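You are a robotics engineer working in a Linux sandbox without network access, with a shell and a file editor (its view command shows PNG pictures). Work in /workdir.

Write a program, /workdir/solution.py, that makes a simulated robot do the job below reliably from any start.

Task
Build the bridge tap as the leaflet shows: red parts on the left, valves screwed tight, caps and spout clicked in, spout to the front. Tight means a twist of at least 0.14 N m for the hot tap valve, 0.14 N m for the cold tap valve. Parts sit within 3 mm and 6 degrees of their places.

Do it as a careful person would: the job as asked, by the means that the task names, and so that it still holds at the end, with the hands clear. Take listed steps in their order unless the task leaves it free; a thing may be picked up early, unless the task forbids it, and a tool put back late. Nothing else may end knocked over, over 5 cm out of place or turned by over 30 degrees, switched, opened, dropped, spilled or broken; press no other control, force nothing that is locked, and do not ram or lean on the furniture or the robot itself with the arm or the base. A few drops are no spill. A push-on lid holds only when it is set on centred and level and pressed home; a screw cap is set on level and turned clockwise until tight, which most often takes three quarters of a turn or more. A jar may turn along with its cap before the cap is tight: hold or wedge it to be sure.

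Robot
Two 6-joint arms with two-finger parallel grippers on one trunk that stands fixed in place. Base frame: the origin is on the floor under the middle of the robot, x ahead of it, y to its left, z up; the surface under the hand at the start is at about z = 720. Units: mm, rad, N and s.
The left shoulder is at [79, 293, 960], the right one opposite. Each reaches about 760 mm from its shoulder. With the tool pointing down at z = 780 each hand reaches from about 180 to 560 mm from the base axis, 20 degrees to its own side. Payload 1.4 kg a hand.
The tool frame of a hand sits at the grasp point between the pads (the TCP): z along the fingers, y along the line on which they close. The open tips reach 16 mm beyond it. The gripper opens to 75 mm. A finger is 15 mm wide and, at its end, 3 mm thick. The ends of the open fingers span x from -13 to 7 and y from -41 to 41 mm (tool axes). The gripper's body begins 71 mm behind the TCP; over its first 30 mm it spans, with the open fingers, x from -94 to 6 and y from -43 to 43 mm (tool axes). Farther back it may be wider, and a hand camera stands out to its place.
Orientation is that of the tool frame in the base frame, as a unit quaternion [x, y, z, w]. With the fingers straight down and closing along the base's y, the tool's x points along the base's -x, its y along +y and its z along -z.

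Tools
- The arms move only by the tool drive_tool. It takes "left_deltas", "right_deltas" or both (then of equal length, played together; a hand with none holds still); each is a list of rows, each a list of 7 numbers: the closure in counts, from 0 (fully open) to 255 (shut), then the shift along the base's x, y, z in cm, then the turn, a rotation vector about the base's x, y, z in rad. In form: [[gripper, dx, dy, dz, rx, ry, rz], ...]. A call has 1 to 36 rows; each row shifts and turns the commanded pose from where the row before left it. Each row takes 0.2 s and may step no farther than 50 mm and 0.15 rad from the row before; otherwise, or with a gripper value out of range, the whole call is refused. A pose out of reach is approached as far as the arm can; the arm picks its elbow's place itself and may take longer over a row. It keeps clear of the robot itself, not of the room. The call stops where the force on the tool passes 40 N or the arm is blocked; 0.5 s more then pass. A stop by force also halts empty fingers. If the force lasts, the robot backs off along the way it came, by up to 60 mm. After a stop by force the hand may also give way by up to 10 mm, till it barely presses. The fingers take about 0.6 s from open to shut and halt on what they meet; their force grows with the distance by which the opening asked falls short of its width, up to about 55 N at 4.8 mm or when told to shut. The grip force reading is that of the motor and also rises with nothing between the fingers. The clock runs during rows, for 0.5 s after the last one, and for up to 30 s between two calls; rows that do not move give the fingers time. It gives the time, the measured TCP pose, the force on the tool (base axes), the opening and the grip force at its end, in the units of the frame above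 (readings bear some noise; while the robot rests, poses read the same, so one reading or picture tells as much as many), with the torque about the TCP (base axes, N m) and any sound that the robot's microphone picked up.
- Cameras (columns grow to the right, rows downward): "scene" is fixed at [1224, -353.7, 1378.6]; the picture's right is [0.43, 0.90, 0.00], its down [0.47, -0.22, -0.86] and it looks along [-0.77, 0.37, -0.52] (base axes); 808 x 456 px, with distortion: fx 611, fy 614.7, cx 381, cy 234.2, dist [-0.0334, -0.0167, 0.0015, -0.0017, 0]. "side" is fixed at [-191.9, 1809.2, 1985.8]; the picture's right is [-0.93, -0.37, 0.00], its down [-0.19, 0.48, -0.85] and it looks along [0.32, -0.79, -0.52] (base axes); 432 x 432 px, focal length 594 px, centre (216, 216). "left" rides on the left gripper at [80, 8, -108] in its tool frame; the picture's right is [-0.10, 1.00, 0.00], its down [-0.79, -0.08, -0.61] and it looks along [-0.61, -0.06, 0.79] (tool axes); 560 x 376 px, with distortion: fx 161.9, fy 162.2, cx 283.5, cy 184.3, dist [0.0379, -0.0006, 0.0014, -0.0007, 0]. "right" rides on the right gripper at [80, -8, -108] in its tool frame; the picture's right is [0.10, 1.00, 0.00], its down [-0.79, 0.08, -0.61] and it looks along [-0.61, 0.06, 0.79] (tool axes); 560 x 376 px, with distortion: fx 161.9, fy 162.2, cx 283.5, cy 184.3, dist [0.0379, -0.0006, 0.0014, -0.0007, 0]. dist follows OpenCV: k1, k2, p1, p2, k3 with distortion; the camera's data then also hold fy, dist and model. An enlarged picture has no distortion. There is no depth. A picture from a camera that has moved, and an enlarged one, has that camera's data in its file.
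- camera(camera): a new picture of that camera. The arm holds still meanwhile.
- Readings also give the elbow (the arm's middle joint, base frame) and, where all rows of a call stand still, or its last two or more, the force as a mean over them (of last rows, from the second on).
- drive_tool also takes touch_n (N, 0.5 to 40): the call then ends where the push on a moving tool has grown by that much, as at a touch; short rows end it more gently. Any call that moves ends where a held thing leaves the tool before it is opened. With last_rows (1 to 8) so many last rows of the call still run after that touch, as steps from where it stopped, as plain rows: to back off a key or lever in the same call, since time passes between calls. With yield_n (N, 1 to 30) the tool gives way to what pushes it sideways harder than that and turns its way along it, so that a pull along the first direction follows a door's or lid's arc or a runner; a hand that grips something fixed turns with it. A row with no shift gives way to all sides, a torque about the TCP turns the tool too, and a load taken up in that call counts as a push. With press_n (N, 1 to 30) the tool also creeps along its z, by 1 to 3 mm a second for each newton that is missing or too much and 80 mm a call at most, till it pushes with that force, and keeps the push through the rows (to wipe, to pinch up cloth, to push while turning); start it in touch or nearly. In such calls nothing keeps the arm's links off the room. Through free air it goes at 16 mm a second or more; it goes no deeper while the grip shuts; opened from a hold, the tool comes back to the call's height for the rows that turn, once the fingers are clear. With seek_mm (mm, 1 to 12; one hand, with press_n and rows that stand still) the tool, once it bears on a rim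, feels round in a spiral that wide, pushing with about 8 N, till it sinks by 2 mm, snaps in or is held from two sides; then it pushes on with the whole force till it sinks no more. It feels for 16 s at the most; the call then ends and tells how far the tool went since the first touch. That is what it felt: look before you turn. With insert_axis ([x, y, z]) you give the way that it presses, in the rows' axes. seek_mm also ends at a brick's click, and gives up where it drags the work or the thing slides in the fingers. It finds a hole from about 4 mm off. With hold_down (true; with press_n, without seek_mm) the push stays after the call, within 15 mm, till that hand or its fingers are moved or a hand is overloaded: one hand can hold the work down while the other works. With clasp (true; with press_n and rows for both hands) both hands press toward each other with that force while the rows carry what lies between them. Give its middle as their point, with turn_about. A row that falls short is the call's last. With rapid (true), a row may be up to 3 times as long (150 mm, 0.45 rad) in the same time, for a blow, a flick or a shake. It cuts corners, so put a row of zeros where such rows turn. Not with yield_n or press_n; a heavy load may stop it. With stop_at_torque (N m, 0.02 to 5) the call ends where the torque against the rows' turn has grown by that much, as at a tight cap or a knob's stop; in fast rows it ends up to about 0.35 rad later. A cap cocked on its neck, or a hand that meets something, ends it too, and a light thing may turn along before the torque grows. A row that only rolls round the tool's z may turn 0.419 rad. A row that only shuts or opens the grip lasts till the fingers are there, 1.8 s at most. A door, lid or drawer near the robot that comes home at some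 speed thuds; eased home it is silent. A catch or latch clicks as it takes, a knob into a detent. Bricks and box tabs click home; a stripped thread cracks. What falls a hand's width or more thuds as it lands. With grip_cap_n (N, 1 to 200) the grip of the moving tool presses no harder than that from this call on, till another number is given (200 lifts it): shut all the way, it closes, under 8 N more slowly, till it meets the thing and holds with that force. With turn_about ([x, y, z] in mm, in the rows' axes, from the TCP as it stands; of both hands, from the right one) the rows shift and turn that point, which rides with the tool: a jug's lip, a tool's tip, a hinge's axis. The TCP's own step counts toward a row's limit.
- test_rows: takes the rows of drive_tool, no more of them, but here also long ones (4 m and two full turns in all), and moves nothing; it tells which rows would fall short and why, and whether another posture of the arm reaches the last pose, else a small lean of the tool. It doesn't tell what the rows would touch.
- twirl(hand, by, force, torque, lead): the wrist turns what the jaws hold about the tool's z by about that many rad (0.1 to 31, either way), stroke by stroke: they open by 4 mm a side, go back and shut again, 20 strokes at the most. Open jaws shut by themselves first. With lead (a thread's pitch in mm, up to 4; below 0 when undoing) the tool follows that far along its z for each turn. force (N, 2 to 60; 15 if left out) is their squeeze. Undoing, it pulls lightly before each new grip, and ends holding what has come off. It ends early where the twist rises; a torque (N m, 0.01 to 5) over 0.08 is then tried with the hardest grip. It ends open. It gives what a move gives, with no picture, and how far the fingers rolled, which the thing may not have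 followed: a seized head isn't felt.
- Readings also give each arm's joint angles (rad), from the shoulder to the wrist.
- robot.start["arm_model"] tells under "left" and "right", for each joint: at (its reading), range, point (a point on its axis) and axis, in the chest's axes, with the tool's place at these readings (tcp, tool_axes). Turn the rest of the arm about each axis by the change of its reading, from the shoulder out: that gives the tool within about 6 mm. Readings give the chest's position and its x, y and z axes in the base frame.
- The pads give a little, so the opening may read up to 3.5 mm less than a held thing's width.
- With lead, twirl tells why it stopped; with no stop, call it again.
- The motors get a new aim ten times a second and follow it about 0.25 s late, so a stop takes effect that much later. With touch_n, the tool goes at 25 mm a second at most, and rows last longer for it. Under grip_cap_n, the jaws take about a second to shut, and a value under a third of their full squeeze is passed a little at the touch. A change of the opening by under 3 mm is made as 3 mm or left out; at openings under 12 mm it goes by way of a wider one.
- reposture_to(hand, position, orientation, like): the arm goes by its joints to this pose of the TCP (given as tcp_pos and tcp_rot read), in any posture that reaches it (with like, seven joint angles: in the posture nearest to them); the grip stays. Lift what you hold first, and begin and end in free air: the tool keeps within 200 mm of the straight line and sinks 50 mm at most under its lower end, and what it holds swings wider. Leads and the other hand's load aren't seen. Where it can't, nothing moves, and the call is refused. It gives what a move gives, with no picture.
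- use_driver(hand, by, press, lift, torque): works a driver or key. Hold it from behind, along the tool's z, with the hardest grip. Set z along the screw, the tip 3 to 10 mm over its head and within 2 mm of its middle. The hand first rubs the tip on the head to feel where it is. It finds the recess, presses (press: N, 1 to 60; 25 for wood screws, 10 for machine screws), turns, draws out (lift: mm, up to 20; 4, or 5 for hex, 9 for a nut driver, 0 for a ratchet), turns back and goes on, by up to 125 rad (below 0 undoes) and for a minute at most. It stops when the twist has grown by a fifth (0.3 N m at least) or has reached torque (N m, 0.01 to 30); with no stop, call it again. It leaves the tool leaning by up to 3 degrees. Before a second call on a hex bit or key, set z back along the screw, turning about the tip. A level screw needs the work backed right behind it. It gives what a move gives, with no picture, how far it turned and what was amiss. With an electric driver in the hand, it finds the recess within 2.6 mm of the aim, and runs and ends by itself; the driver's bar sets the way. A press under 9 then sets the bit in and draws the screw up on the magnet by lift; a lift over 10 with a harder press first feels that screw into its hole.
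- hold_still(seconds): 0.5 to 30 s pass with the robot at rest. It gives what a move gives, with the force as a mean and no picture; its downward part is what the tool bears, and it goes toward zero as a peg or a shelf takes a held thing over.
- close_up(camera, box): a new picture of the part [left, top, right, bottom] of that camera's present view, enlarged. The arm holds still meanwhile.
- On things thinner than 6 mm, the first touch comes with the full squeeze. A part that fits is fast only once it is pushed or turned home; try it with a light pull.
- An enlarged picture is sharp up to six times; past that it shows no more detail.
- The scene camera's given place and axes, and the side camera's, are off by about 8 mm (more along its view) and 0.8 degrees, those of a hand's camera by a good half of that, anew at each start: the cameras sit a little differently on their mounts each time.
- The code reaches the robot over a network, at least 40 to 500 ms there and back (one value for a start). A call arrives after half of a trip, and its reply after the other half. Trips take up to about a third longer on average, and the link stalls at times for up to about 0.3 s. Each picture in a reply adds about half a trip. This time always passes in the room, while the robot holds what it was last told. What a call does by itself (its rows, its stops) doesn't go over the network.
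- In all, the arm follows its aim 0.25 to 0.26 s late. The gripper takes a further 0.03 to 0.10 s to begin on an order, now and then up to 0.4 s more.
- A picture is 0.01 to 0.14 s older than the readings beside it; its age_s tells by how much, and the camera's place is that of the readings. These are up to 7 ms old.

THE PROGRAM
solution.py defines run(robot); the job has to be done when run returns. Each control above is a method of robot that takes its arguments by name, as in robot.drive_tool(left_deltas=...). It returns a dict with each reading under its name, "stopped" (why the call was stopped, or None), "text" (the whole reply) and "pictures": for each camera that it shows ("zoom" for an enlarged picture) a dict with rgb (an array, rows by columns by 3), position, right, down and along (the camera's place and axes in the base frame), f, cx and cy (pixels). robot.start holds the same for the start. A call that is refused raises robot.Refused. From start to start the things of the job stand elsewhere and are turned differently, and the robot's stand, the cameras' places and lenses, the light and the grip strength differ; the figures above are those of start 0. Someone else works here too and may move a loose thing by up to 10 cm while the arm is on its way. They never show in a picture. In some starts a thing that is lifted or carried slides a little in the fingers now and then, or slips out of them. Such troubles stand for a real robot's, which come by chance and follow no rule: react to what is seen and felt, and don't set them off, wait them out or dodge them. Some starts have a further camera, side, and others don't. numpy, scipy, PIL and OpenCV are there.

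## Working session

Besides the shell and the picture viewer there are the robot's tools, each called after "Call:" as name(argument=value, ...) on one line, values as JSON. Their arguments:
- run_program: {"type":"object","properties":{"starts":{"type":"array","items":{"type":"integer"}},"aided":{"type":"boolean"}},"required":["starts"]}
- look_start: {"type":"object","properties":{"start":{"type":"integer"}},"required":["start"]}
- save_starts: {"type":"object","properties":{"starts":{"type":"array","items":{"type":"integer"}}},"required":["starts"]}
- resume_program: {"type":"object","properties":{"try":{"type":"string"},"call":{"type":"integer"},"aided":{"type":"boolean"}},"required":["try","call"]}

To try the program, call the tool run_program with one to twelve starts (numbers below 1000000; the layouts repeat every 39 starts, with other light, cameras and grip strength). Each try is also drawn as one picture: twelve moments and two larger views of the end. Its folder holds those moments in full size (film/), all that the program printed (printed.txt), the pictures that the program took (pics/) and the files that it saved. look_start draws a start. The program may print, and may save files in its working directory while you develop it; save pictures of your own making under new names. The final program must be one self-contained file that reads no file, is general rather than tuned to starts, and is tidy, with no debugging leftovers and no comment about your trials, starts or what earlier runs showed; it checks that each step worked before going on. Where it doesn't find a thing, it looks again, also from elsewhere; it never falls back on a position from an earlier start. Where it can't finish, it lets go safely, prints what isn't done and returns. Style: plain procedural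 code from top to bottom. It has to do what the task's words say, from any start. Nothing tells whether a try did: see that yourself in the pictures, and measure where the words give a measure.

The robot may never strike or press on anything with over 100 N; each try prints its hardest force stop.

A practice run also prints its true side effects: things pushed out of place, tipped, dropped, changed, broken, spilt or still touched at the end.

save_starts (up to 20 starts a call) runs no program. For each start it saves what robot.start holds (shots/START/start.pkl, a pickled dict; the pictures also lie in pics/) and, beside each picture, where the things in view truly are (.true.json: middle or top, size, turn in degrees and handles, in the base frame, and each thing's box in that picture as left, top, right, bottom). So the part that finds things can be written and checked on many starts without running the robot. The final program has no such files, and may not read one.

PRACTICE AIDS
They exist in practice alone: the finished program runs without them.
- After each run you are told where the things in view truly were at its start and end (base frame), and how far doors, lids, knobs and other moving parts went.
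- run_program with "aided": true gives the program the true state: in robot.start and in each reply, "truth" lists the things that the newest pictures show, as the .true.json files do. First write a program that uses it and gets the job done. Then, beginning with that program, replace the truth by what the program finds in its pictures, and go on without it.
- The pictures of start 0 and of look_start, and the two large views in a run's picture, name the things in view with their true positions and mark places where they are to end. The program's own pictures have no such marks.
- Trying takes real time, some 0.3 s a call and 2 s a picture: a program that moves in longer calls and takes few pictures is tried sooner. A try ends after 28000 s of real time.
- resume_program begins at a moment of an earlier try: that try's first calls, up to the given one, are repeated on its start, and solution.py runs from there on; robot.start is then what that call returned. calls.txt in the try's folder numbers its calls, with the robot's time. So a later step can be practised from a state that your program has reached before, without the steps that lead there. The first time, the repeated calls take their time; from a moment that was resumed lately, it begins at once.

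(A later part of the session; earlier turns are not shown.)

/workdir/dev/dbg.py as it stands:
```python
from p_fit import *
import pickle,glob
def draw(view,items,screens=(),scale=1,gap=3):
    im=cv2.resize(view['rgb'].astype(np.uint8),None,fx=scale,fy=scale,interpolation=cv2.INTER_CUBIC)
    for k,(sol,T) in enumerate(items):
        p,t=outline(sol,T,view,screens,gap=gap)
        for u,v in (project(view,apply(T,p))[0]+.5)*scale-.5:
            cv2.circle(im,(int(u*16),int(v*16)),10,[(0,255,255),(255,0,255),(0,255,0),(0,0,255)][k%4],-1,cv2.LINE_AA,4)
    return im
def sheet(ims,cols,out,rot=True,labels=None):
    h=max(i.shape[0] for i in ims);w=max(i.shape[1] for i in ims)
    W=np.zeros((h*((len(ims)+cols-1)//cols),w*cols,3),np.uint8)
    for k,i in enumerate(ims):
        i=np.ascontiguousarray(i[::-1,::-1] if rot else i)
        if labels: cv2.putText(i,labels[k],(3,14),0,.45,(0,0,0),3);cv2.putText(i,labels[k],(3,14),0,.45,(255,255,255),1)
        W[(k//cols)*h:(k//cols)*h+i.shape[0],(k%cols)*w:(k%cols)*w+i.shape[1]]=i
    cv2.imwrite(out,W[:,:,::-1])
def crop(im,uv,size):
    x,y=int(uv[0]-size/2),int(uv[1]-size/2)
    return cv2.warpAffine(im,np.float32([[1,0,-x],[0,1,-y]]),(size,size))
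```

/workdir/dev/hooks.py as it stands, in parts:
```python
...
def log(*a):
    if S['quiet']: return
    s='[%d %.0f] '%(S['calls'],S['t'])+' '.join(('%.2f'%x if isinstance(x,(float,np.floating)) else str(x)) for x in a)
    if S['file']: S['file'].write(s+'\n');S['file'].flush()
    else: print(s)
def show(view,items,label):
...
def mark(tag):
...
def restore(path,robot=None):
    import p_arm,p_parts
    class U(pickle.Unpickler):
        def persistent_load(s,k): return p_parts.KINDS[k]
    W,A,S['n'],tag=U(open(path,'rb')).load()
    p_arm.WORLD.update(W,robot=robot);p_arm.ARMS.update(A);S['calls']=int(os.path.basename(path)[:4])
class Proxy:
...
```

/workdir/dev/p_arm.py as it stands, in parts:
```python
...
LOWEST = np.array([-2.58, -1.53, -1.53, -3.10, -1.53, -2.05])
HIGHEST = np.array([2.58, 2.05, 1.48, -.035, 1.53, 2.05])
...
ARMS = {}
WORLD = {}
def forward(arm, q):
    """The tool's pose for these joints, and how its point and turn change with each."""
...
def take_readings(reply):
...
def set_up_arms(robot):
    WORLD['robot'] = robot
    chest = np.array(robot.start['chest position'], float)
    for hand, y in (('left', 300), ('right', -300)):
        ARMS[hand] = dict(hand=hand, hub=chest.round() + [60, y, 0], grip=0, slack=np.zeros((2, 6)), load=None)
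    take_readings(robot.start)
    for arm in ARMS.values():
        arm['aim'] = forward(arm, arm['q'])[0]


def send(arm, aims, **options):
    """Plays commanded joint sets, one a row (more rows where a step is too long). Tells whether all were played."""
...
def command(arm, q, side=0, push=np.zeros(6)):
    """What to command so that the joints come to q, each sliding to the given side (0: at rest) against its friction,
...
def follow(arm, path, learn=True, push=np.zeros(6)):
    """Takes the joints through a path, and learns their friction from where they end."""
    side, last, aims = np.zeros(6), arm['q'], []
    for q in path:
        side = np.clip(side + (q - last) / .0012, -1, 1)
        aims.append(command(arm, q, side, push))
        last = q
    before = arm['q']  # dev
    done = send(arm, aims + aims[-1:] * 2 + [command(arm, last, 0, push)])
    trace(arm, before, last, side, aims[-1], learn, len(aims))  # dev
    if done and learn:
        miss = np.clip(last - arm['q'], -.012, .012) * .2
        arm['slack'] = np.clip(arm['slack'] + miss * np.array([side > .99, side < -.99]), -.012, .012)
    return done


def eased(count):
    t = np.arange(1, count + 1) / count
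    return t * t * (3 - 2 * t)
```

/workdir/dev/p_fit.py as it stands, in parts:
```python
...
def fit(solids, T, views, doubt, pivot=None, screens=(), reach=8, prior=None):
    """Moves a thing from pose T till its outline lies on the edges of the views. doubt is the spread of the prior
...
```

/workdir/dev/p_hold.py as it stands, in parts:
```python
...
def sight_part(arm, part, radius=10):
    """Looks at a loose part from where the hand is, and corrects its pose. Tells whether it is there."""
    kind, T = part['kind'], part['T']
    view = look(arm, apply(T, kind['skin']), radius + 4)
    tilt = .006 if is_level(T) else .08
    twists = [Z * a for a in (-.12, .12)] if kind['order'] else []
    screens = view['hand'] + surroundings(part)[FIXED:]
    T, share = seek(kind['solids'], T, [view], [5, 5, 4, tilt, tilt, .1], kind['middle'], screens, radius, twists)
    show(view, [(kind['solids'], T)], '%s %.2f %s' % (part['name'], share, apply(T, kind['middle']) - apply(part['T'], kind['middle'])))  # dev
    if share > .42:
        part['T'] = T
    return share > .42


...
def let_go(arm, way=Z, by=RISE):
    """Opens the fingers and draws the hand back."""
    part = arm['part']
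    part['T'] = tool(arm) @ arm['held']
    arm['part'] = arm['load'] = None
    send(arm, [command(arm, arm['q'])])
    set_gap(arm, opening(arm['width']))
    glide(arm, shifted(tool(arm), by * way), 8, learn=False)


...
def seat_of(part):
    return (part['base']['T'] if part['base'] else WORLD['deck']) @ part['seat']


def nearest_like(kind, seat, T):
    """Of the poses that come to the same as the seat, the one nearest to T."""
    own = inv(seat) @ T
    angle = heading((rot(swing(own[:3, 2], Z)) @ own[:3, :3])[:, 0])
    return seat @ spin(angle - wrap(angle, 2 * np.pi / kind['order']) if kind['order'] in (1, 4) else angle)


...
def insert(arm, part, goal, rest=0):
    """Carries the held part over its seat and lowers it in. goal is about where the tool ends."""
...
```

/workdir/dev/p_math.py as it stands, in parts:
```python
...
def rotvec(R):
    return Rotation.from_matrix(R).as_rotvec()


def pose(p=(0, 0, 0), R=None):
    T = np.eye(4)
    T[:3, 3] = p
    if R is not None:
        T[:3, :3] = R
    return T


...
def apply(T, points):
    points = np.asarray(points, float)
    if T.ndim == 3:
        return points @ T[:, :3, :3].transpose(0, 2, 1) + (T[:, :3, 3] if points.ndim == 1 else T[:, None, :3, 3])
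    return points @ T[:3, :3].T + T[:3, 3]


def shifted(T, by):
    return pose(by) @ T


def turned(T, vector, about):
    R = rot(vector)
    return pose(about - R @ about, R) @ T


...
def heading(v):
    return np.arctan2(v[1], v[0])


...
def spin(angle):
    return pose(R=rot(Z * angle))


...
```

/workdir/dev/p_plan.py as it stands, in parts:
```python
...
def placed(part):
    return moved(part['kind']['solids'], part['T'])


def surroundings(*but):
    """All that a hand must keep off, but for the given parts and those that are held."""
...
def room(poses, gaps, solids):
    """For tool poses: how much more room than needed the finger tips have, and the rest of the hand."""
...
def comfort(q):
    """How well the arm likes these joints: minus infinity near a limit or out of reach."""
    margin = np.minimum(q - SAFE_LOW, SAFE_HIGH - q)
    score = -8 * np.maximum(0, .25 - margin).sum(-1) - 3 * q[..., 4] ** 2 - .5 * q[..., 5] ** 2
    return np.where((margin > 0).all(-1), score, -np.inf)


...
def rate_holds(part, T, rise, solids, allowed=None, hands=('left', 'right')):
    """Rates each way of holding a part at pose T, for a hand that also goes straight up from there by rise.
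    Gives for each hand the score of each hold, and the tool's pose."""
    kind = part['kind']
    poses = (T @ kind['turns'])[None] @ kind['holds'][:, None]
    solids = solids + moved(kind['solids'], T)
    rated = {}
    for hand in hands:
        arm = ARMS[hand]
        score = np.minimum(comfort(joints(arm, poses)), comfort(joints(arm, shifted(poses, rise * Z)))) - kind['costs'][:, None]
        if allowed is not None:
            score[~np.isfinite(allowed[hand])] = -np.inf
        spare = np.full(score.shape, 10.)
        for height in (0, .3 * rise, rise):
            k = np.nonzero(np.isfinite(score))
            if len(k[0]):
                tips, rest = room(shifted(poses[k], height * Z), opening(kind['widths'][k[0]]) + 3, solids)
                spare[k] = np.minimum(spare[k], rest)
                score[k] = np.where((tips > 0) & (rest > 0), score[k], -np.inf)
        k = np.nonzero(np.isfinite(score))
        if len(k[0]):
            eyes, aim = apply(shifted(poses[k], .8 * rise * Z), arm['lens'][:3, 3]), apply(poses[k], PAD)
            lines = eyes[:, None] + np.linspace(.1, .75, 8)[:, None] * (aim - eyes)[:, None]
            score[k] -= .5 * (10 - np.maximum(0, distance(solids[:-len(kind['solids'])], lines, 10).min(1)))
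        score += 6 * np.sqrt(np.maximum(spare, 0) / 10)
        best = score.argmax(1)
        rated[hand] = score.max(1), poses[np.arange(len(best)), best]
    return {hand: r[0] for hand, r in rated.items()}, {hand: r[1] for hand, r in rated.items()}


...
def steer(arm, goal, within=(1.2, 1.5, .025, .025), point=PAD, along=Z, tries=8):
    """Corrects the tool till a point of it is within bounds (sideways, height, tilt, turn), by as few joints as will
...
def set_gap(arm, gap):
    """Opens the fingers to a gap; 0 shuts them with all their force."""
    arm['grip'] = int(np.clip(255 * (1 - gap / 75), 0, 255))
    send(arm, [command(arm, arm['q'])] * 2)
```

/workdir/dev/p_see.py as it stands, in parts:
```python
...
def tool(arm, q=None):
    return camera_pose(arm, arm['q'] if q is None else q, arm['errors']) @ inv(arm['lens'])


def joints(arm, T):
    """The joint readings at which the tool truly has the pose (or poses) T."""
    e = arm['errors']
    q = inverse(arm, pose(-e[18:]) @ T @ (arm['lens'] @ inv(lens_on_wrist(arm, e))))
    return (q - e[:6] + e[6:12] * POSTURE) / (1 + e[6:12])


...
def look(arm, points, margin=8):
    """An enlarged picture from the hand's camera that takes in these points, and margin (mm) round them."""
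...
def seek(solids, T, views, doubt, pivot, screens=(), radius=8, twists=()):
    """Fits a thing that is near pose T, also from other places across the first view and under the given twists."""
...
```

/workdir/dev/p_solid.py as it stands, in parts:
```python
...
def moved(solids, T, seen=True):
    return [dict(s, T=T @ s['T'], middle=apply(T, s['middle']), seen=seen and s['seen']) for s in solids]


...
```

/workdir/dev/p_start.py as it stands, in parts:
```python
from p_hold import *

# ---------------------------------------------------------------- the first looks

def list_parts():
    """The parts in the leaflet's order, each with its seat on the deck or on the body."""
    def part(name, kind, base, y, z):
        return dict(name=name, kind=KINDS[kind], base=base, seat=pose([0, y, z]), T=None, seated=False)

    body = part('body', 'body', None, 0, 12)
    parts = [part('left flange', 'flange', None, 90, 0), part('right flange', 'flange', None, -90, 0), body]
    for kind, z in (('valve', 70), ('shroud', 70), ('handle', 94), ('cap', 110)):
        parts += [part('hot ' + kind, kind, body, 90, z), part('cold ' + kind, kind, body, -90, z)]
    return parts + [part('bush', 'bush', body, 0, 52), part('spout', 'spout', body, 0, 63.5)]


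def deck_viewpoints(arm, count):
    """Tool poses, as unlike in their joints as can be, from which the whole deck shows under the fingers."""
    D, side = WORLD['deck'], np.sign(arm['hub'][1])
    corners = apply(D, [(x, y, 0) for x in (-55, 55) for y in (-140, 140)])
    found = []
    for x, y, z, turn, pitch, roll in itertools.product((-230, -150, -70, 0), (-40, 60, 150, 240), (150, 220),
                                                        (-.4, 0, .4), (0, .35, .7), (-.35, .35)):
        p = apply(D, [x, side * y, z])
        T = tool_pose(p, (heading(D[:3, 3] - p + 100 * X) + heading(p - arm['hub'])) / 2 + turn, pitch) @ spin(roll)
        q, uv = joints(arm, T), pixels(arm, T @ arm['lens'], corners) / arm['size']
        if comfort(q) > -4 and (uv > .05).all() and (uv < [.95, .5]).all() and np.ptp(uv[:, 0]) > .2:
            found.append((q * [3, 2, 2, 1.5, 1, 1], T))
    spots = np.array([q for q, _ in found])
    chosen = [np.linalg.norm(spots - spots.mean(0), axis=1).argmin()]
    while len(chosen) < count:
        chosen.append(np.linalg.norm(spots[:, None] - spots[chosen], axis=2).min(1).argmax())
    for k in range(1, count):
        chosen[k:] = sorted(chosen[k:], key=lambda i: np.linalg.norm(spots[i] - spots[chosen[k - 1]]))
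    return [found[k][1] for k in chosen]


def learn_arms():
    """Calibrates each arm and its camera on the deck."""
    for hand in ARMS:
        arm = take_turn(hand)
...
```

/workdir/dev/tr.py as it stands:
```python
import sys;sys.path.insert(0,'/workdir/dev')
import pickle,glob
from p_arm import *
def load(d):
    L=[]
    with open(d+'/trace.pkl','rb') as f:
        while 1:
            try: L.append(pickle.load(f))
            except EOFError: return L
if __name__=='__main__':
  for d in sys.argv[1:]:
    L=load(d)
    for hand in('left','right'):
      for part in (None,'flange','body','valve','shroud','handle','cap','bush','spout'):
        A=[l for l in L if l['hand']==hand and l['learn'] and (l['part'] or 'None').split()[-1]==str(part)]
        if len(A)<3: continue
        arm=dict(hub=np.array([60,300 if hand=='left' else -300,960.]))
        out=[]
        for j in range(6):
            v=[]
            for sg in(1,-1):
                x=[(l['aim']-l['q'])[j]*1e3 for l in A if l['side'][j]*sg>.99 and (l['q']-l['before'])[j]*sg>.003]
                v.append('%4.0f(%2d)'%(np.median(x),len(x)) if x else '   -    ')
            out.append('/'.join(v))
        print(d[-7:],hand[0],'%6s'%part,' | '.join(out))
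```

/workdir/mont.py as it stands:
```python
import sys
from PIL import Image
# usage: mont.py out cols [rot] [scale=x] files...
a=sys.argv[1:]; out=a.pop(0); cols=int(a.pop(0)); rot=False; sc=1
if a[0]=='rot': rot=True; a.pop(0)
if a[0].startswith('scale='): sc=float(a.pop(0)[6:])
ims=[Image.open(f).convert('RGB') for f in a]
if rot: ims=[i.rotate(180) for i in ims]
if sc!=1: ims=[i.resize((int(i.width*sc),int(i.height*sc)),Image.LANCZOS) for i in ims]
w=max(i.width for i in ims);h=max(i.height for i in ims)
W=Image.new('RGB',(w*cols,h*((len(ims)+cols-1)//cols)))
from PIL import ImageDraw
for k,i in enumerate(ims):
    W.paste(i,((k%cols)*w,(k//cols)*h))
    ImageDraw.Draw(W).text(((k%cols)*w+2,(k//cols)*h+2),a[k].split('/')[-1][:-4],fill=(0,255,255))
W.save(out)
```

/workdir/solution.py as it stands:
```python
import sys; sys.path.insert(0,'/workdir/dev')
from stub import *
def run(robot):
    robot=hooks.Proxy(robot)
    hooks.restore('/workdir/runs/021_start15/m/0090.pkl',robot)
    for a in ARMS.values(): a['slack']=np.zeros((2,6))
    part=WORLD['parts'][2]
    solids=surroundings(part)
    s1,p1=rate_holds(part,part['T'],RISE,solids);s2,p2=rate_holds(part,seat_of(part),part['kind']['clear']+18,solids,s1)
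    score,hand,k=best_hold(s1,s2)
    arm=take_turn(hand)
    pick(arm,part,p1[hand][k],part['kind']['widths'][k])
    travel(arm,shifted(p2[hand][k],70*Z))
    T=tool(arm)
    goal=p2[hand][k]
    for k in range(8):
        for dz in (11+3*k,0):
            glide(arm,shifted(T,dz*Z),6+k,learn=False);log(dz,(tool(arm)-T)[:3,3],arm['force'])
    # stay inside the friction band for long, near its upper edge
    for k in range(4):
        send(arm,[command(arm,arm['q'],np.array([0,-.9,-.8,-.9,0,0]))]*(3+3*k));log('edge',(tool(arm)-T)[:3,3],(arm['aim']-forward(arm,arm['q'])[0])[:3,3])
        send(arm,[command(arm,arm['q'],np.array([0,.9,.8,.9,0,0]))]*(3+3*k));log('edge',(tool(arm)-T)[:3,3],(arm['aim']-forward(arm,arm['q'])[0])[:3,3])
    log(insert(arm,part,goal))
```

Call:
resume_program(try="021_start15", call=90, aided=true)

```text
start 15: the program ran to its end; ended at 333 s after 63 calls; force stops 0; side effects: bridge tap body is still touched; picture: runs/022_start15/film.png
truly, at the start (base frame, mm): deck flange middle [459.0, 234.0, 744.0], turned -166.0 degrees; deck flange middle [348.0, 290.0, 726.0], turned -139.0 degrees; bridge body middle [428.0, -40.0, 777.0], turned -90.0 degrees; valve shroud middle [328.0, -16.0, 732.0], turned 90.0 degrees; cross handle middle [324.0, -135.0, 728.0], turned 96.0 degrees; valve shroud middle [491.0, -252.0, 750.0], turned 1.0 degrees; cross handle middle [432.0, -388.0, 746.0], turned -78.0 degrees; spout bush middle [463.0, 161.0, 755.0], turned 77.0 degrees; hot tap valve middle [655.0, -235.0, 774.0], turned -90.0 degrees; hot index cap middle [420.0, -235.0, 744.0], turned -90.0 degrees; cold tap valve middle [655.0, -300.0, 774.0], turned -90.0 degrees; cold index cap middle [420.0, -295.0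, 744.0], turned -90.0 degrees; swan neck spout middle [611.0, 237.0, 760.0], turned 110.0 degrees; oak tap deck middle [560.0, -40.0, 770.0], turned -90.0 degrees; tap kit board middle [540.0, -40.0, 740.0], turned -90.0 degrees
truly, at the end (base frame, mm): deck flange middle [559.0, -131.0, 774.0], turned 165.0 degrees; deck flange middle [559.0, 50.0, 774.0], turned -164.0 degrees; bridge body middle [560.0, -41.0, 823.0], turned -90.0 degrees; valve shroud middle [328.0, -16.0, 732.0], turned 90.0 degrees; cross handle middle [324.0, -135.0, 728.0], turned 96.0 degrees; valve shroud middle [491.0, -252.0, 750.0], turned 1.0 degrees; cross handle middle [432.0, -388.0, 746.0], turned -78.0 degrees; spout bush middle [422.0, 110.0, 755.0], turned 78.0 degrees; hot tap valve middle [655.0, -235.0, 774.0], turned -90.0 degrees; hot index cap middle [420.0, -235.0, 744.0], turned -90.0 degrees; cold tap valve middle [655.0, -300.0, 774.0], turned -90.0 degrees; cold index cap middle [420.0, -295.0, 744.0], turned -90.0 degrees; swan neck spout middle [611.0, 237.0, 760.0], turned 111.0 degrees; oak tap deck middle [560.0, -40.0, 770.0], turned -90.0 degrees; tap kit board middle [540.0, -40.0, 740.0], turned -90.0 degrees; bridge tap leaflet middle [852.0, 150.0, 853.0], turned -86.0 degrees
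```

```bash
cd /workdir/runs; cut -c1-150 022_start15/log.txt
```

```text
[90 0] travel right [418.91 -61.13 860.42] rows 16 spare 5.00
[92 218] #26 body 0.58 [ 3.46  3.14 -0.58]
[93 220] steer 0 [-0.08  0.37  0.42  0.17 -0.14  0.05]
[96 225] steer 2 [ 0.42  0.43  0.05  0.13 -0.32 -0.04]
[97 226] gripped body 33.80 35
[98 229] travel right [550.79 -66.66 922.42] rows 14 spare 5.00
[99 234] REPLY ['stopped in row 17 (right hand): the arm was blocked; the commanded pose is now the measured one'] []
[100 236] REPLY ['stopped in row 7 (right hand): the arm was blocked; the commanded pose is now the measured one'] []
[100 236] 11 [-1.13 -0.5  -0.09] [-0.5  -0.3  -4.4   0.07 -0.08  0.  ]
[101 238] 0 [11.9   4.53  5.57] [ 1.4   1.2  -5.9  -0.02  0.02  0.02]
[102 240] 14 [ 8.98  3.29 11.87] [-1.3  -0.3  -8.4   0.05 -0.06 -0.05]
[103 242] 0 [10.37  3.86  7.7 ] [-0.8  -0.6  -6.7   0.03 -0.03 -0.03]
[104 245] REPLY ['stopped in row 8 (right hand): the arm was blocked; the commanded pose is now the measured one'] []
[104 245] 17 [-5.22 -2.59 -5.04] [ 0.2   0.2  -4.2   0.07 -0.08 -0.02]
[105 247] 0 [14.5   5.47  9.44] [ 2.2   1.5  -5.8  -0.04  0.04 -0.01]
[106 250] REPLY ['stopped in row 8 (right hand): the arm was blocked; the commanded pose is now the measured one'] []
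[106 250] 20 [1.25 0.1  7.9 ] [-0.1   0.5  -3.7   0.05 -0.02  0.  ]
[107 252] 0 [11.95  5.92  9.38] [ 1.    1.1  -5.5  -0.05  0.02 -0.01]
[108 254] REPLY ['stopped in row 7 (right hand): the arm was blocked; the commanded pose is now the measured one'] []
[108 254] 23 [-2.63  0.51  7.14] [-0.4  -0.1  -3.9   0.07 -0.1  -0.02]
[109 256] 0 [11.28  4.01  8.39] [-0.4   1.1  -6.6   0.02  0.    0.  ]
[110 258] 26 [ 9.72  3.84 23.46] [-1.   -0.8  -8.7   0.03 -0.07 -0.02]
[111 260] 0 [11.24  4.66  8.35] [-0.8   0.2  -6.1   0.01 -0.03 -0.04]
[112 263] REPLY ['stopped in row 7 (right hand): the arm was blocked; the commanded pose is now the measured one'] []
[112 263] 29 [-4.43 -1.96  9.05] [ 0.    0.4  -4.7   0.09 -0.11 -0.03]
[113 265] 0 [12.74  5.09 12.34] [-1.6  -1.2  -6.5  -0.01 -0.01 -0.02]
[114 267] REPLY ['stopped in row 7 (right hand): the arm was blocked; the commanded pose is now the measured one'] []
[114 267] 32 [ 2.52  1.43 18.7 ] [-0.6   0.1  -5.5   0.09 -0.07 -0.02]
[115 269] 0 [8.24 3.38 7.07] [ 0.6   0.7  -6.3  -0.01  0.02  0.01]
[116 271] REPLY ['stopped in row 3 (right hand): the arm was blocked; the commanded pose is now the measured one'] []
[116 271] edge [ 4.68  1.87 -0.07] [0. 0. 0.]
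[117 272] edge [ 3.4   1.58 -5.66] [17.09  8.74 32.95]
[118 274] REPLY ['stopped in row 6 (right hand): the arm was blocked; the commanded pose is now the measured one'] []
[118 274] edge [ 2.29  1.57 -8.72] [0. 0. 0.]
[119 276] edge [  2.24   1.07 -13.  ] [15.91  8.98 30.51]
[120 279] REPLY ['stopped in row 9 (right hand): the arm was blocked; the commanded pose is now the measured one'] []
[120 279] edge [  2.35   1.21 -15.01] [0. 0. 0.]
[121 281] edge [  2.93   0.61 -17.95] [15.33  9.08 28.53]
[122 285] REPLY ['stopped in row 13 (right hand): the arm was blocked; the commanded pose is now the measured one'] []
[122 285] edge [  2.97   2.26 -18.81] [0. 0. 0.]
[123 288] edge [  4.18   1.84 -18.08] [14.75  8.93 24.67]
[123 288] travel right [550.79 -66.66 892.42] rows 4 spare 1.56
[124 290] REPLY ['stopped in row 7 (right hand): the arm was blocked; the commanded pose is now the measured one'] []
[125 290] #27 seat 0.54 [ 5.2 -0.3  8.4] held 0.55 [48.1  0.  52. ]
[125 290] line up 0 off [-0.66  2.26  0.  ] 0.92 tilt [-0.31  2.44 -0.61]
[127 295] REPLY ['stopped in row 6 (right hand): the arm was blocked; the commanded pose is now the measured one'] []
[128 298] REPLY ['stopped in row 6 (right hand): the arm was blocked; the commanded pose is now the measured one'] []
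[129 300] REPLY ['stopped in row 6 (right hand): the arm was blocked; the commanded pose is now the measured one'] []
[130 302] REPLY ['stopped in row 5 (right hand): the arm was blocked; the commanded pose is now the measured one'] []
[131 304] REPLY ['stopped in row 6 (right hand): the arm was blocked; the commanded pose is now the measured one'] []
[132 306] REPLY ['stopped in row 6 (right hand): the arm was blocked; the commanded pose is now the measured one'] []
[133 308] steer 8 [-3.48 -0.8   1.07  0.09  0.12 -0.02]
[134 308] #28 seat 0.52 [-1.7  0.3 -2.4] held 0.55 [45.2  0.  54.9]
[134 308] line up 1 off [7.26 1.79 0.  ] 8.36 tilt [-1.65  3.51 -0.62]
[139 316] steer 5 [-0.96  0.25 -0.25 -0.41  0.4   0.17]
[140 316] #29 seat 0.47 [-1.1 -1.4 -0.8] held 0.55 [45.3  0.  54.9]
[140 316] line up 2 off [1.61 1.02 0.  ] 11.18 tilt [-0.77  0.49  0.  ]
[143 320] steer 3 [ 0.48  0.51 -0.07 -0.58 -0.13 -0.35]
[144 320] #30 seat 0.51 [ 0.9 -0.9 -0. ] held 0.55 [45.3  0.  54.9]
[144 320] line up 3 off [-1.31  0.53  0.  ] 9.69 tilt [-0.73 -0.24 -0.29]
[149 327] steer 5 [ 0.1   0.4  -0.29 -0.47  0.05  0.05]
[150 327] #31 seat 0.49 [-0.3 -0.1  0.5] held 0.55 [45.2 -0.  54.9]
[150 327] line up 4 off [ 0.35 -0.17  0.  ] 9.98 tilt [-0.67  0.14 -0.04]
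[151 329] sink 17 2 0 [-1.1  -0.32 16.66]
[152 331] lower [2.19 0.89 6.16] [ 1.2  0.2 -5.4]
[153 333] sink 0 4 0 [ 1.59  0.99 -0.87]
[153 333] True
```

```bash
cd /workdir/dev; python3 - <<'E'
s=open('p_arm.py').read()
s=s.replace("""    before = arm['q']  # dev
    done = send(arm, aims + aims[-1:] * 2 + [command(arm, last, 0, push)])""","""    before = arm['q']  # dev
    heavy = arm['load'] and arm['load'][0] > 2
    done = send(arm, aims + aims[-1:] * 2 + [command(arm, last, 0, push)] * (3 if heavy else 1))""")
open('p_arm.py','w').write(s)
s=open('../solution.py').read()
a=s.index("    for k in range(4):");b=s.index("    log(insert")
s=s[:a]+"""    for k in range(4):
        send(arm,[command(arm,arm['q'],np.array([0,-.9,-.8,-.9,0,0]))]*8+[command(arm,arm['q'])]*(k+1));log('edge',k,(tool(arm)-T)[:3,3],(arm['aim']-forward(arm,arm['q'])[0])[:3,3])
"""+s[b:]
open('../solution.py','w').write(s)
E
```

```text
(no output)
```

Call:
resume_program(try="021_start15", call=90, aided=true)

```text
start 15: the program ran to its end; ended at 326 s after 43 calls; force stops 0; side effects: bridge tap body is still touched; picture: runs/023_start15/film.png
truly, at the start (base frame, mm): deck flange middle [459.0, 234.0, 744.0], turned -166.0 degrees; deck flange middle [348.0, 290.0, 726.0], turned -139.0 degrees; bridge body middle [428.0, -40.0, 777.0], turned -90.0 degrees; valve shroud middle [328.0, -16.0, 732.0], turned 90.0 degrees; cross handle middle [324.0, -135.0, 728.0], turned 96.0 degrees; valve shroud middle [491.0, -252.0, 750.0], turned 1.0 degrees; cross handle middle [432.0, -388.0, 746.0], turned -78.0 degrees; spout bush middle [463.0, 161.0, 755.0], turned 77.0 degrees; hot tap valve middle [655.0, -235.0, 774.0], turned -90.0 degrees; hot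 index cap middle [420.0, -235.0, 744.0], turned -90.0 degrees; cold tap valve middle [655.0, -300.0, 774.0], turned -90.0 degrees; cold index cap middle [420.0, -295.0, 744.0], turned -90.0 degrees; swan neck spout middle [611.0, 237.0, 760.0], turned 110.0 degrees; oak tap deck middle [560.0, -40.0, 770.0], turned -90.0 degrees; tap kit board middle [540.0, -40.0, 740.0], turned -90.0 degrees
truly, at the end (base frame, mm): deck flange middle [559.0, -131.0, 774.0], turned 165.0 degrees; deck flange middle [559.0, 50.0, 774.0], turned -164.0 degrees; bridge body middle [560.0, -41.0, 820.0], turned -90.0 degrees; valve shroud middle [328.0, -16.0, 732.0], turned 90.0 degrees; cross handle middle [324.0, -135.0, 728.0], turned 96.0 degrees; valve shroud middle [491.0, -252.0, 750.0], turned 1.0 degrees; cross handle middle [432.0, -388.0, 746.0], turned -78.0 degrees; spout bush middle [422.0, 110.0, 755.0], turned 78.0 degrees; hot tap valve middle [655.0, -235.0, 774.0], turned -90.0 degrees; hot index cap middle [420.0, -235.0, 744.0], turned -90.0 degrees; cold tap valve middle [655.0, -300.0, 774.0], turned -90.0 degrees; cold index cap middle [420.0, -295.0, 744.0], turned -90.0 degrees; swan neck spout middle [611.0, 237.0, 760.0], turned 112.0 degrees; oak tap deck middle [560.0, -40.0, 770.0], turned -90.0 degrees; tap kit board middle [540.0, -40.0, 740.0], turned -90.0 degrees; bridge tap leaflet middle [852.0, 150.0, 853.0], turned -86.0 degrees
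```

```bash
cd /workdir/runs; cut -c1-150 023_start15/log.txt
```

```text
[90 0] travel right [418.91 -61.13 860.42] rows 16 spare 5.00
[92 217] #26 body 0.58 [ 3.68  3.19 -0.41]
[93 220] steer 0 [-0.27  0.4   0.2   0.07  0.03 -0.01]
[94 222] steer 0 [-0.76 -0.23 -0.89 -0.05  0.05  0.  ]
[95 223] gripped body 33.80 35
[96 227] travel right [550.79 -66.66 922.42] rows 14 spare 5.00
[97 232] REPLY ['stopped in row 19 (right hand): the arm was blocked; the commanded pose is now the measured one'] []
[98 234] REPLY ['stopped in row 9 (right hand): the arm was blocked; the commanded pose is now the measured one'] []
[98 234] 11 [-1.65 -0.87 -0.87] [ 0.3   0.6  -3.6   0.05 -0.1  -0.01]
[99 237] 0 [9.5  3.89 3.41] [ 0.9   0.4  -7.5   0.04 -0.03 -0.03]
[100 240] REPLY ['stopped in row 10 (right hand): the arm was blocked; the commanded pose is now the measured one'] []
[100 240] 14 [-4.05 -1.12 -2.92] [-0.2   0.3  -4.    0.04 -0.09  0.01]
[101 242] 0 [12.02  4.35  6.95] [ 1.9   1.3  -6.4  -0.02 -0.01 -0.01]
[102 245] 17 [10.63  2.94 17.06] [-1.4  -0.5  -8.1   0.   -0.04  0.  ]
[103 247] 0 [11.83  4.6  11.26] [ 1.1  -0.4  -5.4  -0.03 -0.03 -0.01]
[104 250] REPLY ['stopped in row 9 (right hand): the arm was blocked; the commanded pose is now the measured one'] []
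[104 250] 20 [-3.59 -2.18 -1.2 ] [ 0.4   0.4  -4.5   0.06 -0.06  0.  ]
[105 253] 0 [12.78  6.73  8.46] [ 1.5   1.3  -6.6  -0.01  0.01  0.04]
[106 256] REPLY ['stopped in row 10 (right hand): the arm was blocked; the commanded pose is now the measured one'] []
[106 256] 23 [0.89 0.91 9.42] [-1.    0.8  -4.2   0.01 -0.09  0.02]
[107 258] 0 [12.52  4.93 11.28] [-0.6  -0.6  -6.    0.    0.   -0.06]
[108 261] REPLY ['stopped in row 9 (right hand): the arm was blocked; the commanded pose is now the measured one'] []
[108 261] 26 [-2.51 -0.95  7.46] [ 0.3  -0.3  -4.2   0.07 -0.09  0.01]
[109 263] 0 [12.83  5.56 11.97] [ 2.1   0.4  -7.4  -0.05  0.04  0.  ]
[110 266] REPLY ['stopped in row 9 (right hand): the arm was blocked; the commanded pose is now the measured one'] []
[110 266] 29 [-2.35 -0.14 10.27] [ 0.   -1.6  -3.5   0.08 -0.08  0.02]
[111 268] 0 [14.7   6.09 13.6 ] [ 0.2  1.4 -6.3  0.   0.   0. ]
[112 271] 32 [12.97  5.04 32.32] [-1.8  -0.6  -8.7   0.07 -0.06  0.02]
[113 274] 0 [14.46  5.11 13.08] [ 0.4   0.1  -7.3   0.    0.   -0.03]
[114 276] edge 0 [27.86 10.63 29.87] [ 9.14  5.64 38.48]
[115 279] REPLY ['stopped in row 11 (right hand): the arm was blocked; the commanded pose is now the measured one'] []
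[115 279] edge 1 [30.9  13.78 32.82] [0. 0. 0.]
[116 283] REPLY ['stopped in row 12 (right hand): the arm was blocked; the commanded pose is now the measured one'] []
[116 283] edge 2 [26.3  10.7  14.59] [0. 0. 0.]
[117 286] REPLY ['stopped in row 13 (right hand): the arm was blocked; the commanded pose is now the measured one'] []
[117 286] edge 3 [29.5  12.82 14.51] [0. 0. 0.]
[117 286] travel right [550.79 -66.66 892.42] rows 5 spare 2.00
[118 290] REPLY ['stopped in row 11 (right hand): the arm was blocked; the commanded pose is now the measured one'] []
[119 290] #27 seat 0.54 [ 3.2 -1.4  1.5] held 0.56 [51.6 -0.1 49.5]
[119 290] line up 0 off [-5.52  0.93  0.  ] -0.91 tilt [ 0.4  -0.61  0.12]
[120 293] REPLY ['stopped in row 9 (right hand): the arm was blocked; the commanded pose is now the measured one'] []
[123 300] REPLY ['stopped in row 8 (right hand): the arm was blocked; the commanded pose is now the measured one'] []
[124 303] REPLY ['stopped in row 8 (right hand): the arm was blocked; the commanded pose is now the measured one'] []
[125 305] REPLY ['stopped in row 7 (right hand): the arm was blocked; the commanded pose is now the measured one'] []
[126 308] REPLY ['stopped in row 8 (right hand): the arm was blocked; the commanded pose is now the measured one'] []
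[127 310] REPLY ['stopped in row 8 (right hand): the arm was blocked; the commanded pose is now the measured one'] []
[128 313] REPLY ['stopped in row 8 (right hand): the arm was blocked; the commanded pose is now the measured one'] []
[128 313] steer 8 [ 4.42  0.8   3.91  0.37 -0.89  0.17]
[129 313] #28 seat 0.54 [-0.7 -0.2 -0.9] held 0.53 [49.2 -0.4 51.6]
[129 313] line up 1 off [-0.02  0.71  0.  ] -2.91 tilt [-0.5   1.71 -0.45]
[130 315] sink 17 2 0 [ 1.19  0.21 19.05]
[131 322] sink 17 5 1.20 [ 3.31  0.62 14.55]
[132 325] lower [2.28 1.19 4.21] [-1.8 -0.5 -5.3]
[133 326] sink 0 4 0 [1.87 1.18 0.5 ]
[133 326] True
```

```bash
cd /workdir/runs; cat > /tmp/b.py <<'E'
import sys;sys.path.insert(0,'/workdir/dev')
from tr import *
np.set_printoptions(precision=0,suppress=True,linewidth=200)
for d in sys.argv[1:]:
  stops={int(l[1:].split()[0]) for l in open(d+'/log.txt') if 'stopped in' in l}
  for l in load(d):
    if l['part']=='body' and l['call'] not in stops:
        arm=dict(hub=np.array([60,300 if l['hand']=='left' else -300,960.]),load=l['load'],slack=l['slack'])
        A,B=forward(arm,command(arm,l['goal']))[0],forward(arm,l['q'])[0]
        print(l['call'],'side',l['side'][1:4],'lead',(l['aim']-l['q'])[1:4]*1e3,'miss',(l['q']-l['goal'])[1:4]*1e3,'moved',(l['q']-l['before'])[1:4]*1e3,'end err',np.linalg.norm((A-B)[:3,3]).round())
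print(l['load'],(command(arm,l['goal'])-l['goal'])*1e3,(command(arm,l['goal'],1)-command(arm,l['goal']))*1e3)
E
python3 /tmp/b.py 023_start15; sed -n '/^def command/,/^def eased/p' ../dev/p_arm.py
```

```text
96 side [-1. -1.  1.] lead [-74. -50. -78.] miss [14.  4. -1.] moved [-148.  -47.  213.] end err 61.0
99 side [-1.  1. -1.] lead [-87.   3. -87.] miss [ 15. -17. -33.] moved [  7.  12. -82.] end err 50.0
101 side [-1.  1. -1.] lead [-85.   7. -81.] miss [ 14. -21. -39.] moved [  5.   4. -95.] end err 46.0
102 side [-1. -1.  1.] lead [-91. -43. -19.] miss [ 20.  -7. -52.] moved [-17. -22.  48.] end err 53.0
103 side [ 1.  1. -1.] lead [-14.   4. -79.] miss [  3. -18. -41.] moved [  6.  26. -50.] end err 42.0
105 side [-1.  1. -1.] lead [-84.   4. -67.] miss [ 12. -17. -54.] moved [   2.   22. -130.] end err 44.0
107 side [-0.  1. -1.] lead [-62.  11. -85.] miss [  7. -25. -35.] moved [   7.   27. -106.] end err 41.0
109 side [-1.  1. -1.] lead [-73.   5. -73.] miss [  5. -19. -47.] moved [   4.   40. -146.] end err 40.0
111 side [ 1.  1. -1.] lead [-17.  13. -74.] miss [  7. -27. -46.] moved [   9.   38. -152.] end err 38.0
112 side [-1. -1.  1.] lead [-96. -42.  -7.] miss [ 25.  -9. -65.] moved [-23. -56.  96.] end err 52.0
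113 side [ 1.  1. -1.] lead [-15.   7. -69.] miss [  5. -21. -51.] moved [  21.   61. -101.] end err 39.0
121 side [-1.  0. -1.] lead [-77. -31. -80.] miss [  4.  -2. -50.] moved [ -3.  -2. -93.] end err 52.0
122 side [0. 0. 1.] lead [-43. -31. -40.] miss [  1.  -1. -40.] moved [ 1. -1. 12.] end err 53.0
132 side [ 1. -1.  1.] lead [-11. -44. -69.] miss [ 0. -5. -2.] moved [ 34. -32.  29.] end err 57.0
(5.7, array([21.,  0., 23.])) [ -1. -42. -31. -96.   2.  -2.] [ 9. 32. 18. 25. 15. 14.]
def command(arm, q, side=0, push=np.zeros(6)):
    """What to command so that the joints come to q, each sliding to the given side (0: at rest) against its friction,
    while the tool bears its load and puts a force and torque (N, N mm) on the work."""
    T, J = forward(arm, q)
    load = np.zeros(6)
    if arm['load']:
        weight, centre = arm['load']
        load = weight * J.T @ np.r_[Z, np.cross(T[:3, :3] @ centre, Z)] / STIFFNESS
    levers = J.T @ np.r_[Z, np.cross(T[:3, :3] @ [-44, 0, -110], Z)]
    band = FRICTION + LEVERAGE * np.abs(levers) + .06 * np.abs(load) + (arm['slack'][0] - arm['slack'][1]) / 2
    return q - DROOP + arm['slack'].mean(0) + side * band + load + J.T @ push / STIFFNESS


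def follow(arm, path, learn=True, push=np.zeros(6)):
    """Takes the joints through a path, and learns their friction from where they end."""
    side, last, aims = np.zeros(6), arm['q'], []
    for q in path:
        side = np.clip(side + (q - last) / .0012, -1, 1)
        aims.append(command(arm, q, side, push))
        last = q
    before = arm['q']  # dev
    heavy = arm['load'] and arm['load'][0] > 2
    done = send(arm, aims + aims[-1:] * 2 + [command(arm, last, 0, push)] * (3 if heavy else 1))
    trace(arm, before, last, side, aims[-1], learn, len(aims))  # dev
    if done and learn:
        miss = np.clip(last - arm['q'], -.012, .012) * .2
        arm['slack'] = np.clip(arm['slack'] + miss * np.array([side > .99, side < -.99]), -.012, .012)
    return done


def eased(count):
```

```bash
cd /workdir/runs/021_start15; python3 ../../mont.py /tmp/m.png 3 v/034.jpg v/035.jpg v/039.jpg v/040.jpg v/045.jpg v/046.jpg; cat ../../dev/refine.py
```

```text
from dbg import *
from scipy.spatial import cKDTree
def refine(build,p,groups,doubt,widths=(5,4,3,2,2),damp=30,fixed=()):
    """groups: [T,pivot,[(view,arg,screens)]]; build(p,arg)->solids"""
    keys=[k for k in p if k not in fixed]
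    for w in widths:
        H=np.zeros((len(keys),)*2);b=np.zeros(len(keys));sh=[]
        for g in groups:
          for last in (0,0,1):
            T=g[0];A=[];B=[];O=[];W=[]
            for v,arg,scr in g[2]:
                M=build(p,arg)
                pts,tan=outline(M,T,v,scr,gap=4)
                if len(pts)<5: continue
                uv,n=across(v,T,pts,tan);off,wt=edges_near(v,uv,n,w+1)
                bel=wt*np.exp(-.5*(off/(w*.5))**2);k=bel.argmax(1);i=np.arange(len(k));O.append(off[i,k]);W.append(bel[i,k])
                A.append(pixel_rates(v,T,pts,n,apply(T,g[1])));Bv=[]
                px=v['f']/project(v,apply(T,pts))[1]
                for k in keys if last else []:
                    p2,t2=outline(build({**p,k:p[k]+.15},arg),T,v,scr,gap=2);d,j=cKDTree(np.c_[p2,np.abs(t2)]).query(np.c_[pts,np.abs(tan)])
                    u2,n2=across(v,T,p2[j],t2[j]);dd=((u2-uv)*n2).sum(1)*np.sign((n*n2).sum(1))
                    Bv.append(np.where((np.abs(dd)<.25*px)&(np.abs(dd)>.02*px),dd/.15,0))
                if last: B.append(np.array(Bv).T)
            A,o,W=map(np.concatenate,(A,O,W))
            AA=A.T@(A*W[:,None])+np.diag(1/np.square(doubt))
            if last:
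                B=np.concatenate(B);AB=A.T@(B*W[:,None]);sh.append(W.mean())
                H+=B.T@(B*W[:,None])-AB.T@np.linalg.solve(AA,AB);b+=B.T@(W*o)-AB.T@np.linalg.solve(AA,A.T@(W*o))
            else:
                st=np.linalg.solve(AA,A.T@(W*o));g[0]=shifted(turned(T,st[3:],apply(T,g[1])),st[:3])
        d=np.clip(np.linalg.solve(H+damp*np.eye(len(keys)),b),-1.5,1.5)
        p={**p,**{k:round(float(p[k]+x),2) for k,x in zip(keys,d)}}
    print('share %.2f'%np.mean(sh),p)
    return p
```

View /tmp/m.png

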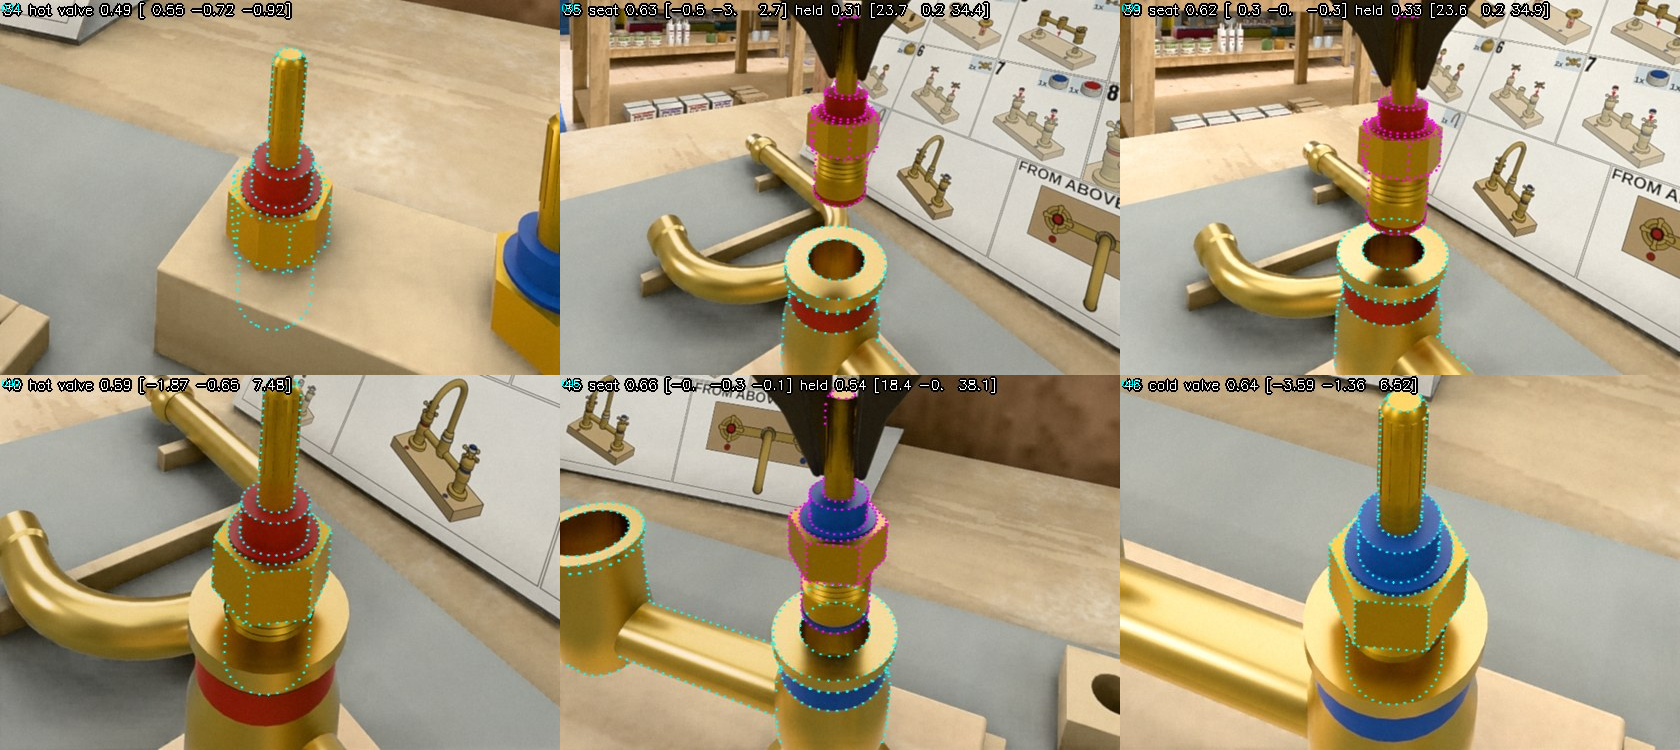

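```bash
cd /workdir
cd dev; python3 - <<'E'
s=open('p_arm.py').read()
s=s.replace("""    heavy = arm['load'] and arm['load'][0] > 2
    done = send(arm, aims + aims[-1:] * 2 + [command(arm, last, 0, push)] * (3 if heavy else 1))""","""    done = send(arm, aims + aims[-1:] * 2 + [at_rest(arm, last)])""")
s=s.replace("def follow(",'''def at_rest(arm, q):
    """The command that leaves the joints at q. Under a load it lets friction bear a share, to stay near the tool."""
    lead = np.linalg.norm((forward(arm, command(arm, q))[0] - forward(arm, q)[0])[:3, 3])
    return command(arm, q, np.clip((lead - 35) / 30, 0, .75) * np.array([0, 1, .4, .5, 0, 0]))


def follow(''')
s=s.replace("""            arm['aim'] = forward(arm, arm['q'])[0]
            return False
    return True
""","""            regain(arm)
            return False
    return True


def regain(arm):
    \"\"\"After a stop, gives the arm a known command again.\"\"\"
    T = forward(arm, np.clip(at_rest(arm, arm['q']), LOWEST + .005, HIGHEST - .005))[0]
    try:
        reply = take_readings(WORLD['robot'].reposture_to(
            hand=arm['hand'], position=T[:3, 3].tolist(), orientation=Rotation.from_matrix(T[:3, :3]).as_quat().tolist(),
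            like=list(WORLD['reply'][arm['hand'] + '_joint angles'])))
        arm['aim'] = forward(arm, arm['q'])[0] if reply['stopped'] else T
    except WORLD['robot'].Refused:
        arm['aim'] = forward(arm, arm['q'])[0]
""")
open('p_arm.py','w').write(s)
s=open('p_plan.py').read()
s=s.replace("send(arm, [command(arm, arm['q'])] * 2)","send(arm, [at_rest(arm, arm['q'])] * 2)")
s=s.replace("        if allowed is not None:","        score -= .6 * kind['weight'] * np.hypot(poses[..., 0, 2], poses[..., 1, 2])\n        if allowed is not None:")
open('p_plan.py','w').write(s)
s=open('p_hold.py').read()
s=s.replace("send(arm, [command(arm, arm['q'])])","send(arm, [at_rest(arm, arm['q'])])")
s=s.replace("twists = [Z * a for a in (-.12, .12)] if kind['order'] else []","twists = [T[:3, 2] * a * (3 if kind['order'] == 6 else 1) for a in (-.12, .12)] if kind['order'] else []")
open('p_hold.py','w').write(s)
open('p_work.py','w').write('''from p_hold import *

# ---------------------------------------------------------------- screwing and pressing

def stroke_range(arm, part, T, axis):
    """How far the tool at T can go round the upright axis through a point, anticlockwise and clockwise."""
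    angles = np.radians(np.arange(-120, 121, 5))
    poses = np.array([turned(T, Z * a, axis) for a in angles])
    tips, rest = room(poses, np.full(len(poses), 26.), surroundings(part))
    good = (comfort(joints(arm, poses)) > -5) & (rest > 1) & (tips > 1)
    first = last = len(angles) // 2
    while first + 1 < len(angles) and good[first + 1]:
        first += 1
    while last > 0 and good[last - 1]:
        last -= 1
    return angles[first], angles[last]


def swing_round(arm, T, axis, start, end, pace, push=np.zeros(6)):
    angles = start + (end - start) * eased(int(abs(end - start) / pace) + 2)
    return follow(arm, joints(arm, np.array([turned(T, Z * a, axis) for a in angles])), not push.any(), push)


def turn_of(arm, T):
    return rotvec(tool(arm)[:3, :3] @ T[:3, :3].T)[2]


def sight_valve(arm, part):
    """Looks at the valve in its pillar. Gives its height over its seat, and the seat's pose."""
    kind, body = part['kind'], part['base']
    seat = seat_of(part)
    view = look(arm, apply(seat, [(x, y, z) for x in (-18, 18) for y in (-18, 18) for z in (-22, 36)]), 3)
    work = moved(placed(body), inv(seat))
    S, share = seek(work, seat, [view], [3, 3, 3, .004, .004, .004], np.zeros(3), view['hand'] + placed(part), 7)
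    prior = pose(S[:3, 3] + (part['T'] - seat)[2, 3] * Z, part['T'][:3, :3])
    T, found = max((fit(kind['solids'], prior @ spin(a), [view], [.15, .15, 2, .004, .004, .2], None, view['hand'] + moved(work, S), 10)[:2]
                    for a in np.radians([0, -20, 20])), key=lambda f: f[1])
    show(view, [(work, S), (kind['solids'], T)], 'valve %.2f %.2f h %.2f yaw %.1f' % (share, found, (T - S)[2, 3], np.degrees(heading(T[:3, 0])) % 60))  # dev
    part['T'] = shifted(T, (seat - S)[:3, 3])
    return (T - S)[2, 3], S
''')
s=open('p_start.py').read().replace("from p_hold","from p_work");open('p_start.py','w').write(s)
E
cat > ../solution.py <<'E'
import sys; sys.path.insert(0,'/workdir/dev')
from stub import *
def run(robot):
    robot=hooks.Proxy(robot)
    hooks.restore('/workdir/runs/021_start15/m/0221.pkl',robot)
    for a in ARMS.values(): a['slack']=np.zeros((2,6))
    part=WORLD['parts'][4];arm=ARMS['right']
    part['T']=shifted(nearest_like(part['kind'],seat_of(part),tool(arm)@arm['held']),6*Z)
    grasp=inv(arm['held']);axis=part['seen'][:3,3]
    arm['part']=arm['load']=None
    T=shifted(nearest_like(part['kind'],part['seen'],tool(arm)@arm['held']),6*Z)@grasp
    first,last=stroke_range(arm,part,T,axis);log('range',np.degrees([first,last]))
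    set_gap(arm,24);sight_valve(arm,part);at=0
    for k in range(16):
        swing_round(arm,T,axis,at,first,.1)
        h,S=sight_valve(arm,part)
        goal=turned(shifted(T,(S[:3,3]-axis)+(h-6)*Z),Z*first,S[:3,3])
        steer(arm,goal,(1.2,2,.02,.05))
        set_gap(arm,0)
        U=tool(arm)
        swing_round(arm,U,S[:3,3],0,last-first,.07,np.r_[0,0,-1.5,0,0,0])
        log('stroke',k,'gap',arm['gap'],'turned',np.degrees(turn_of(arm,U)),'of',np.degrees(last-first),'off',apply(tool(arm),PAD)-apply(turned(U,Z*(last-first),S[:3,3]),PAD),arm['force'])
        set_gap(arm,24);at=last
        sight_valve(arm,part)
        mark('stroke')
E
```

```text
(no output)
```

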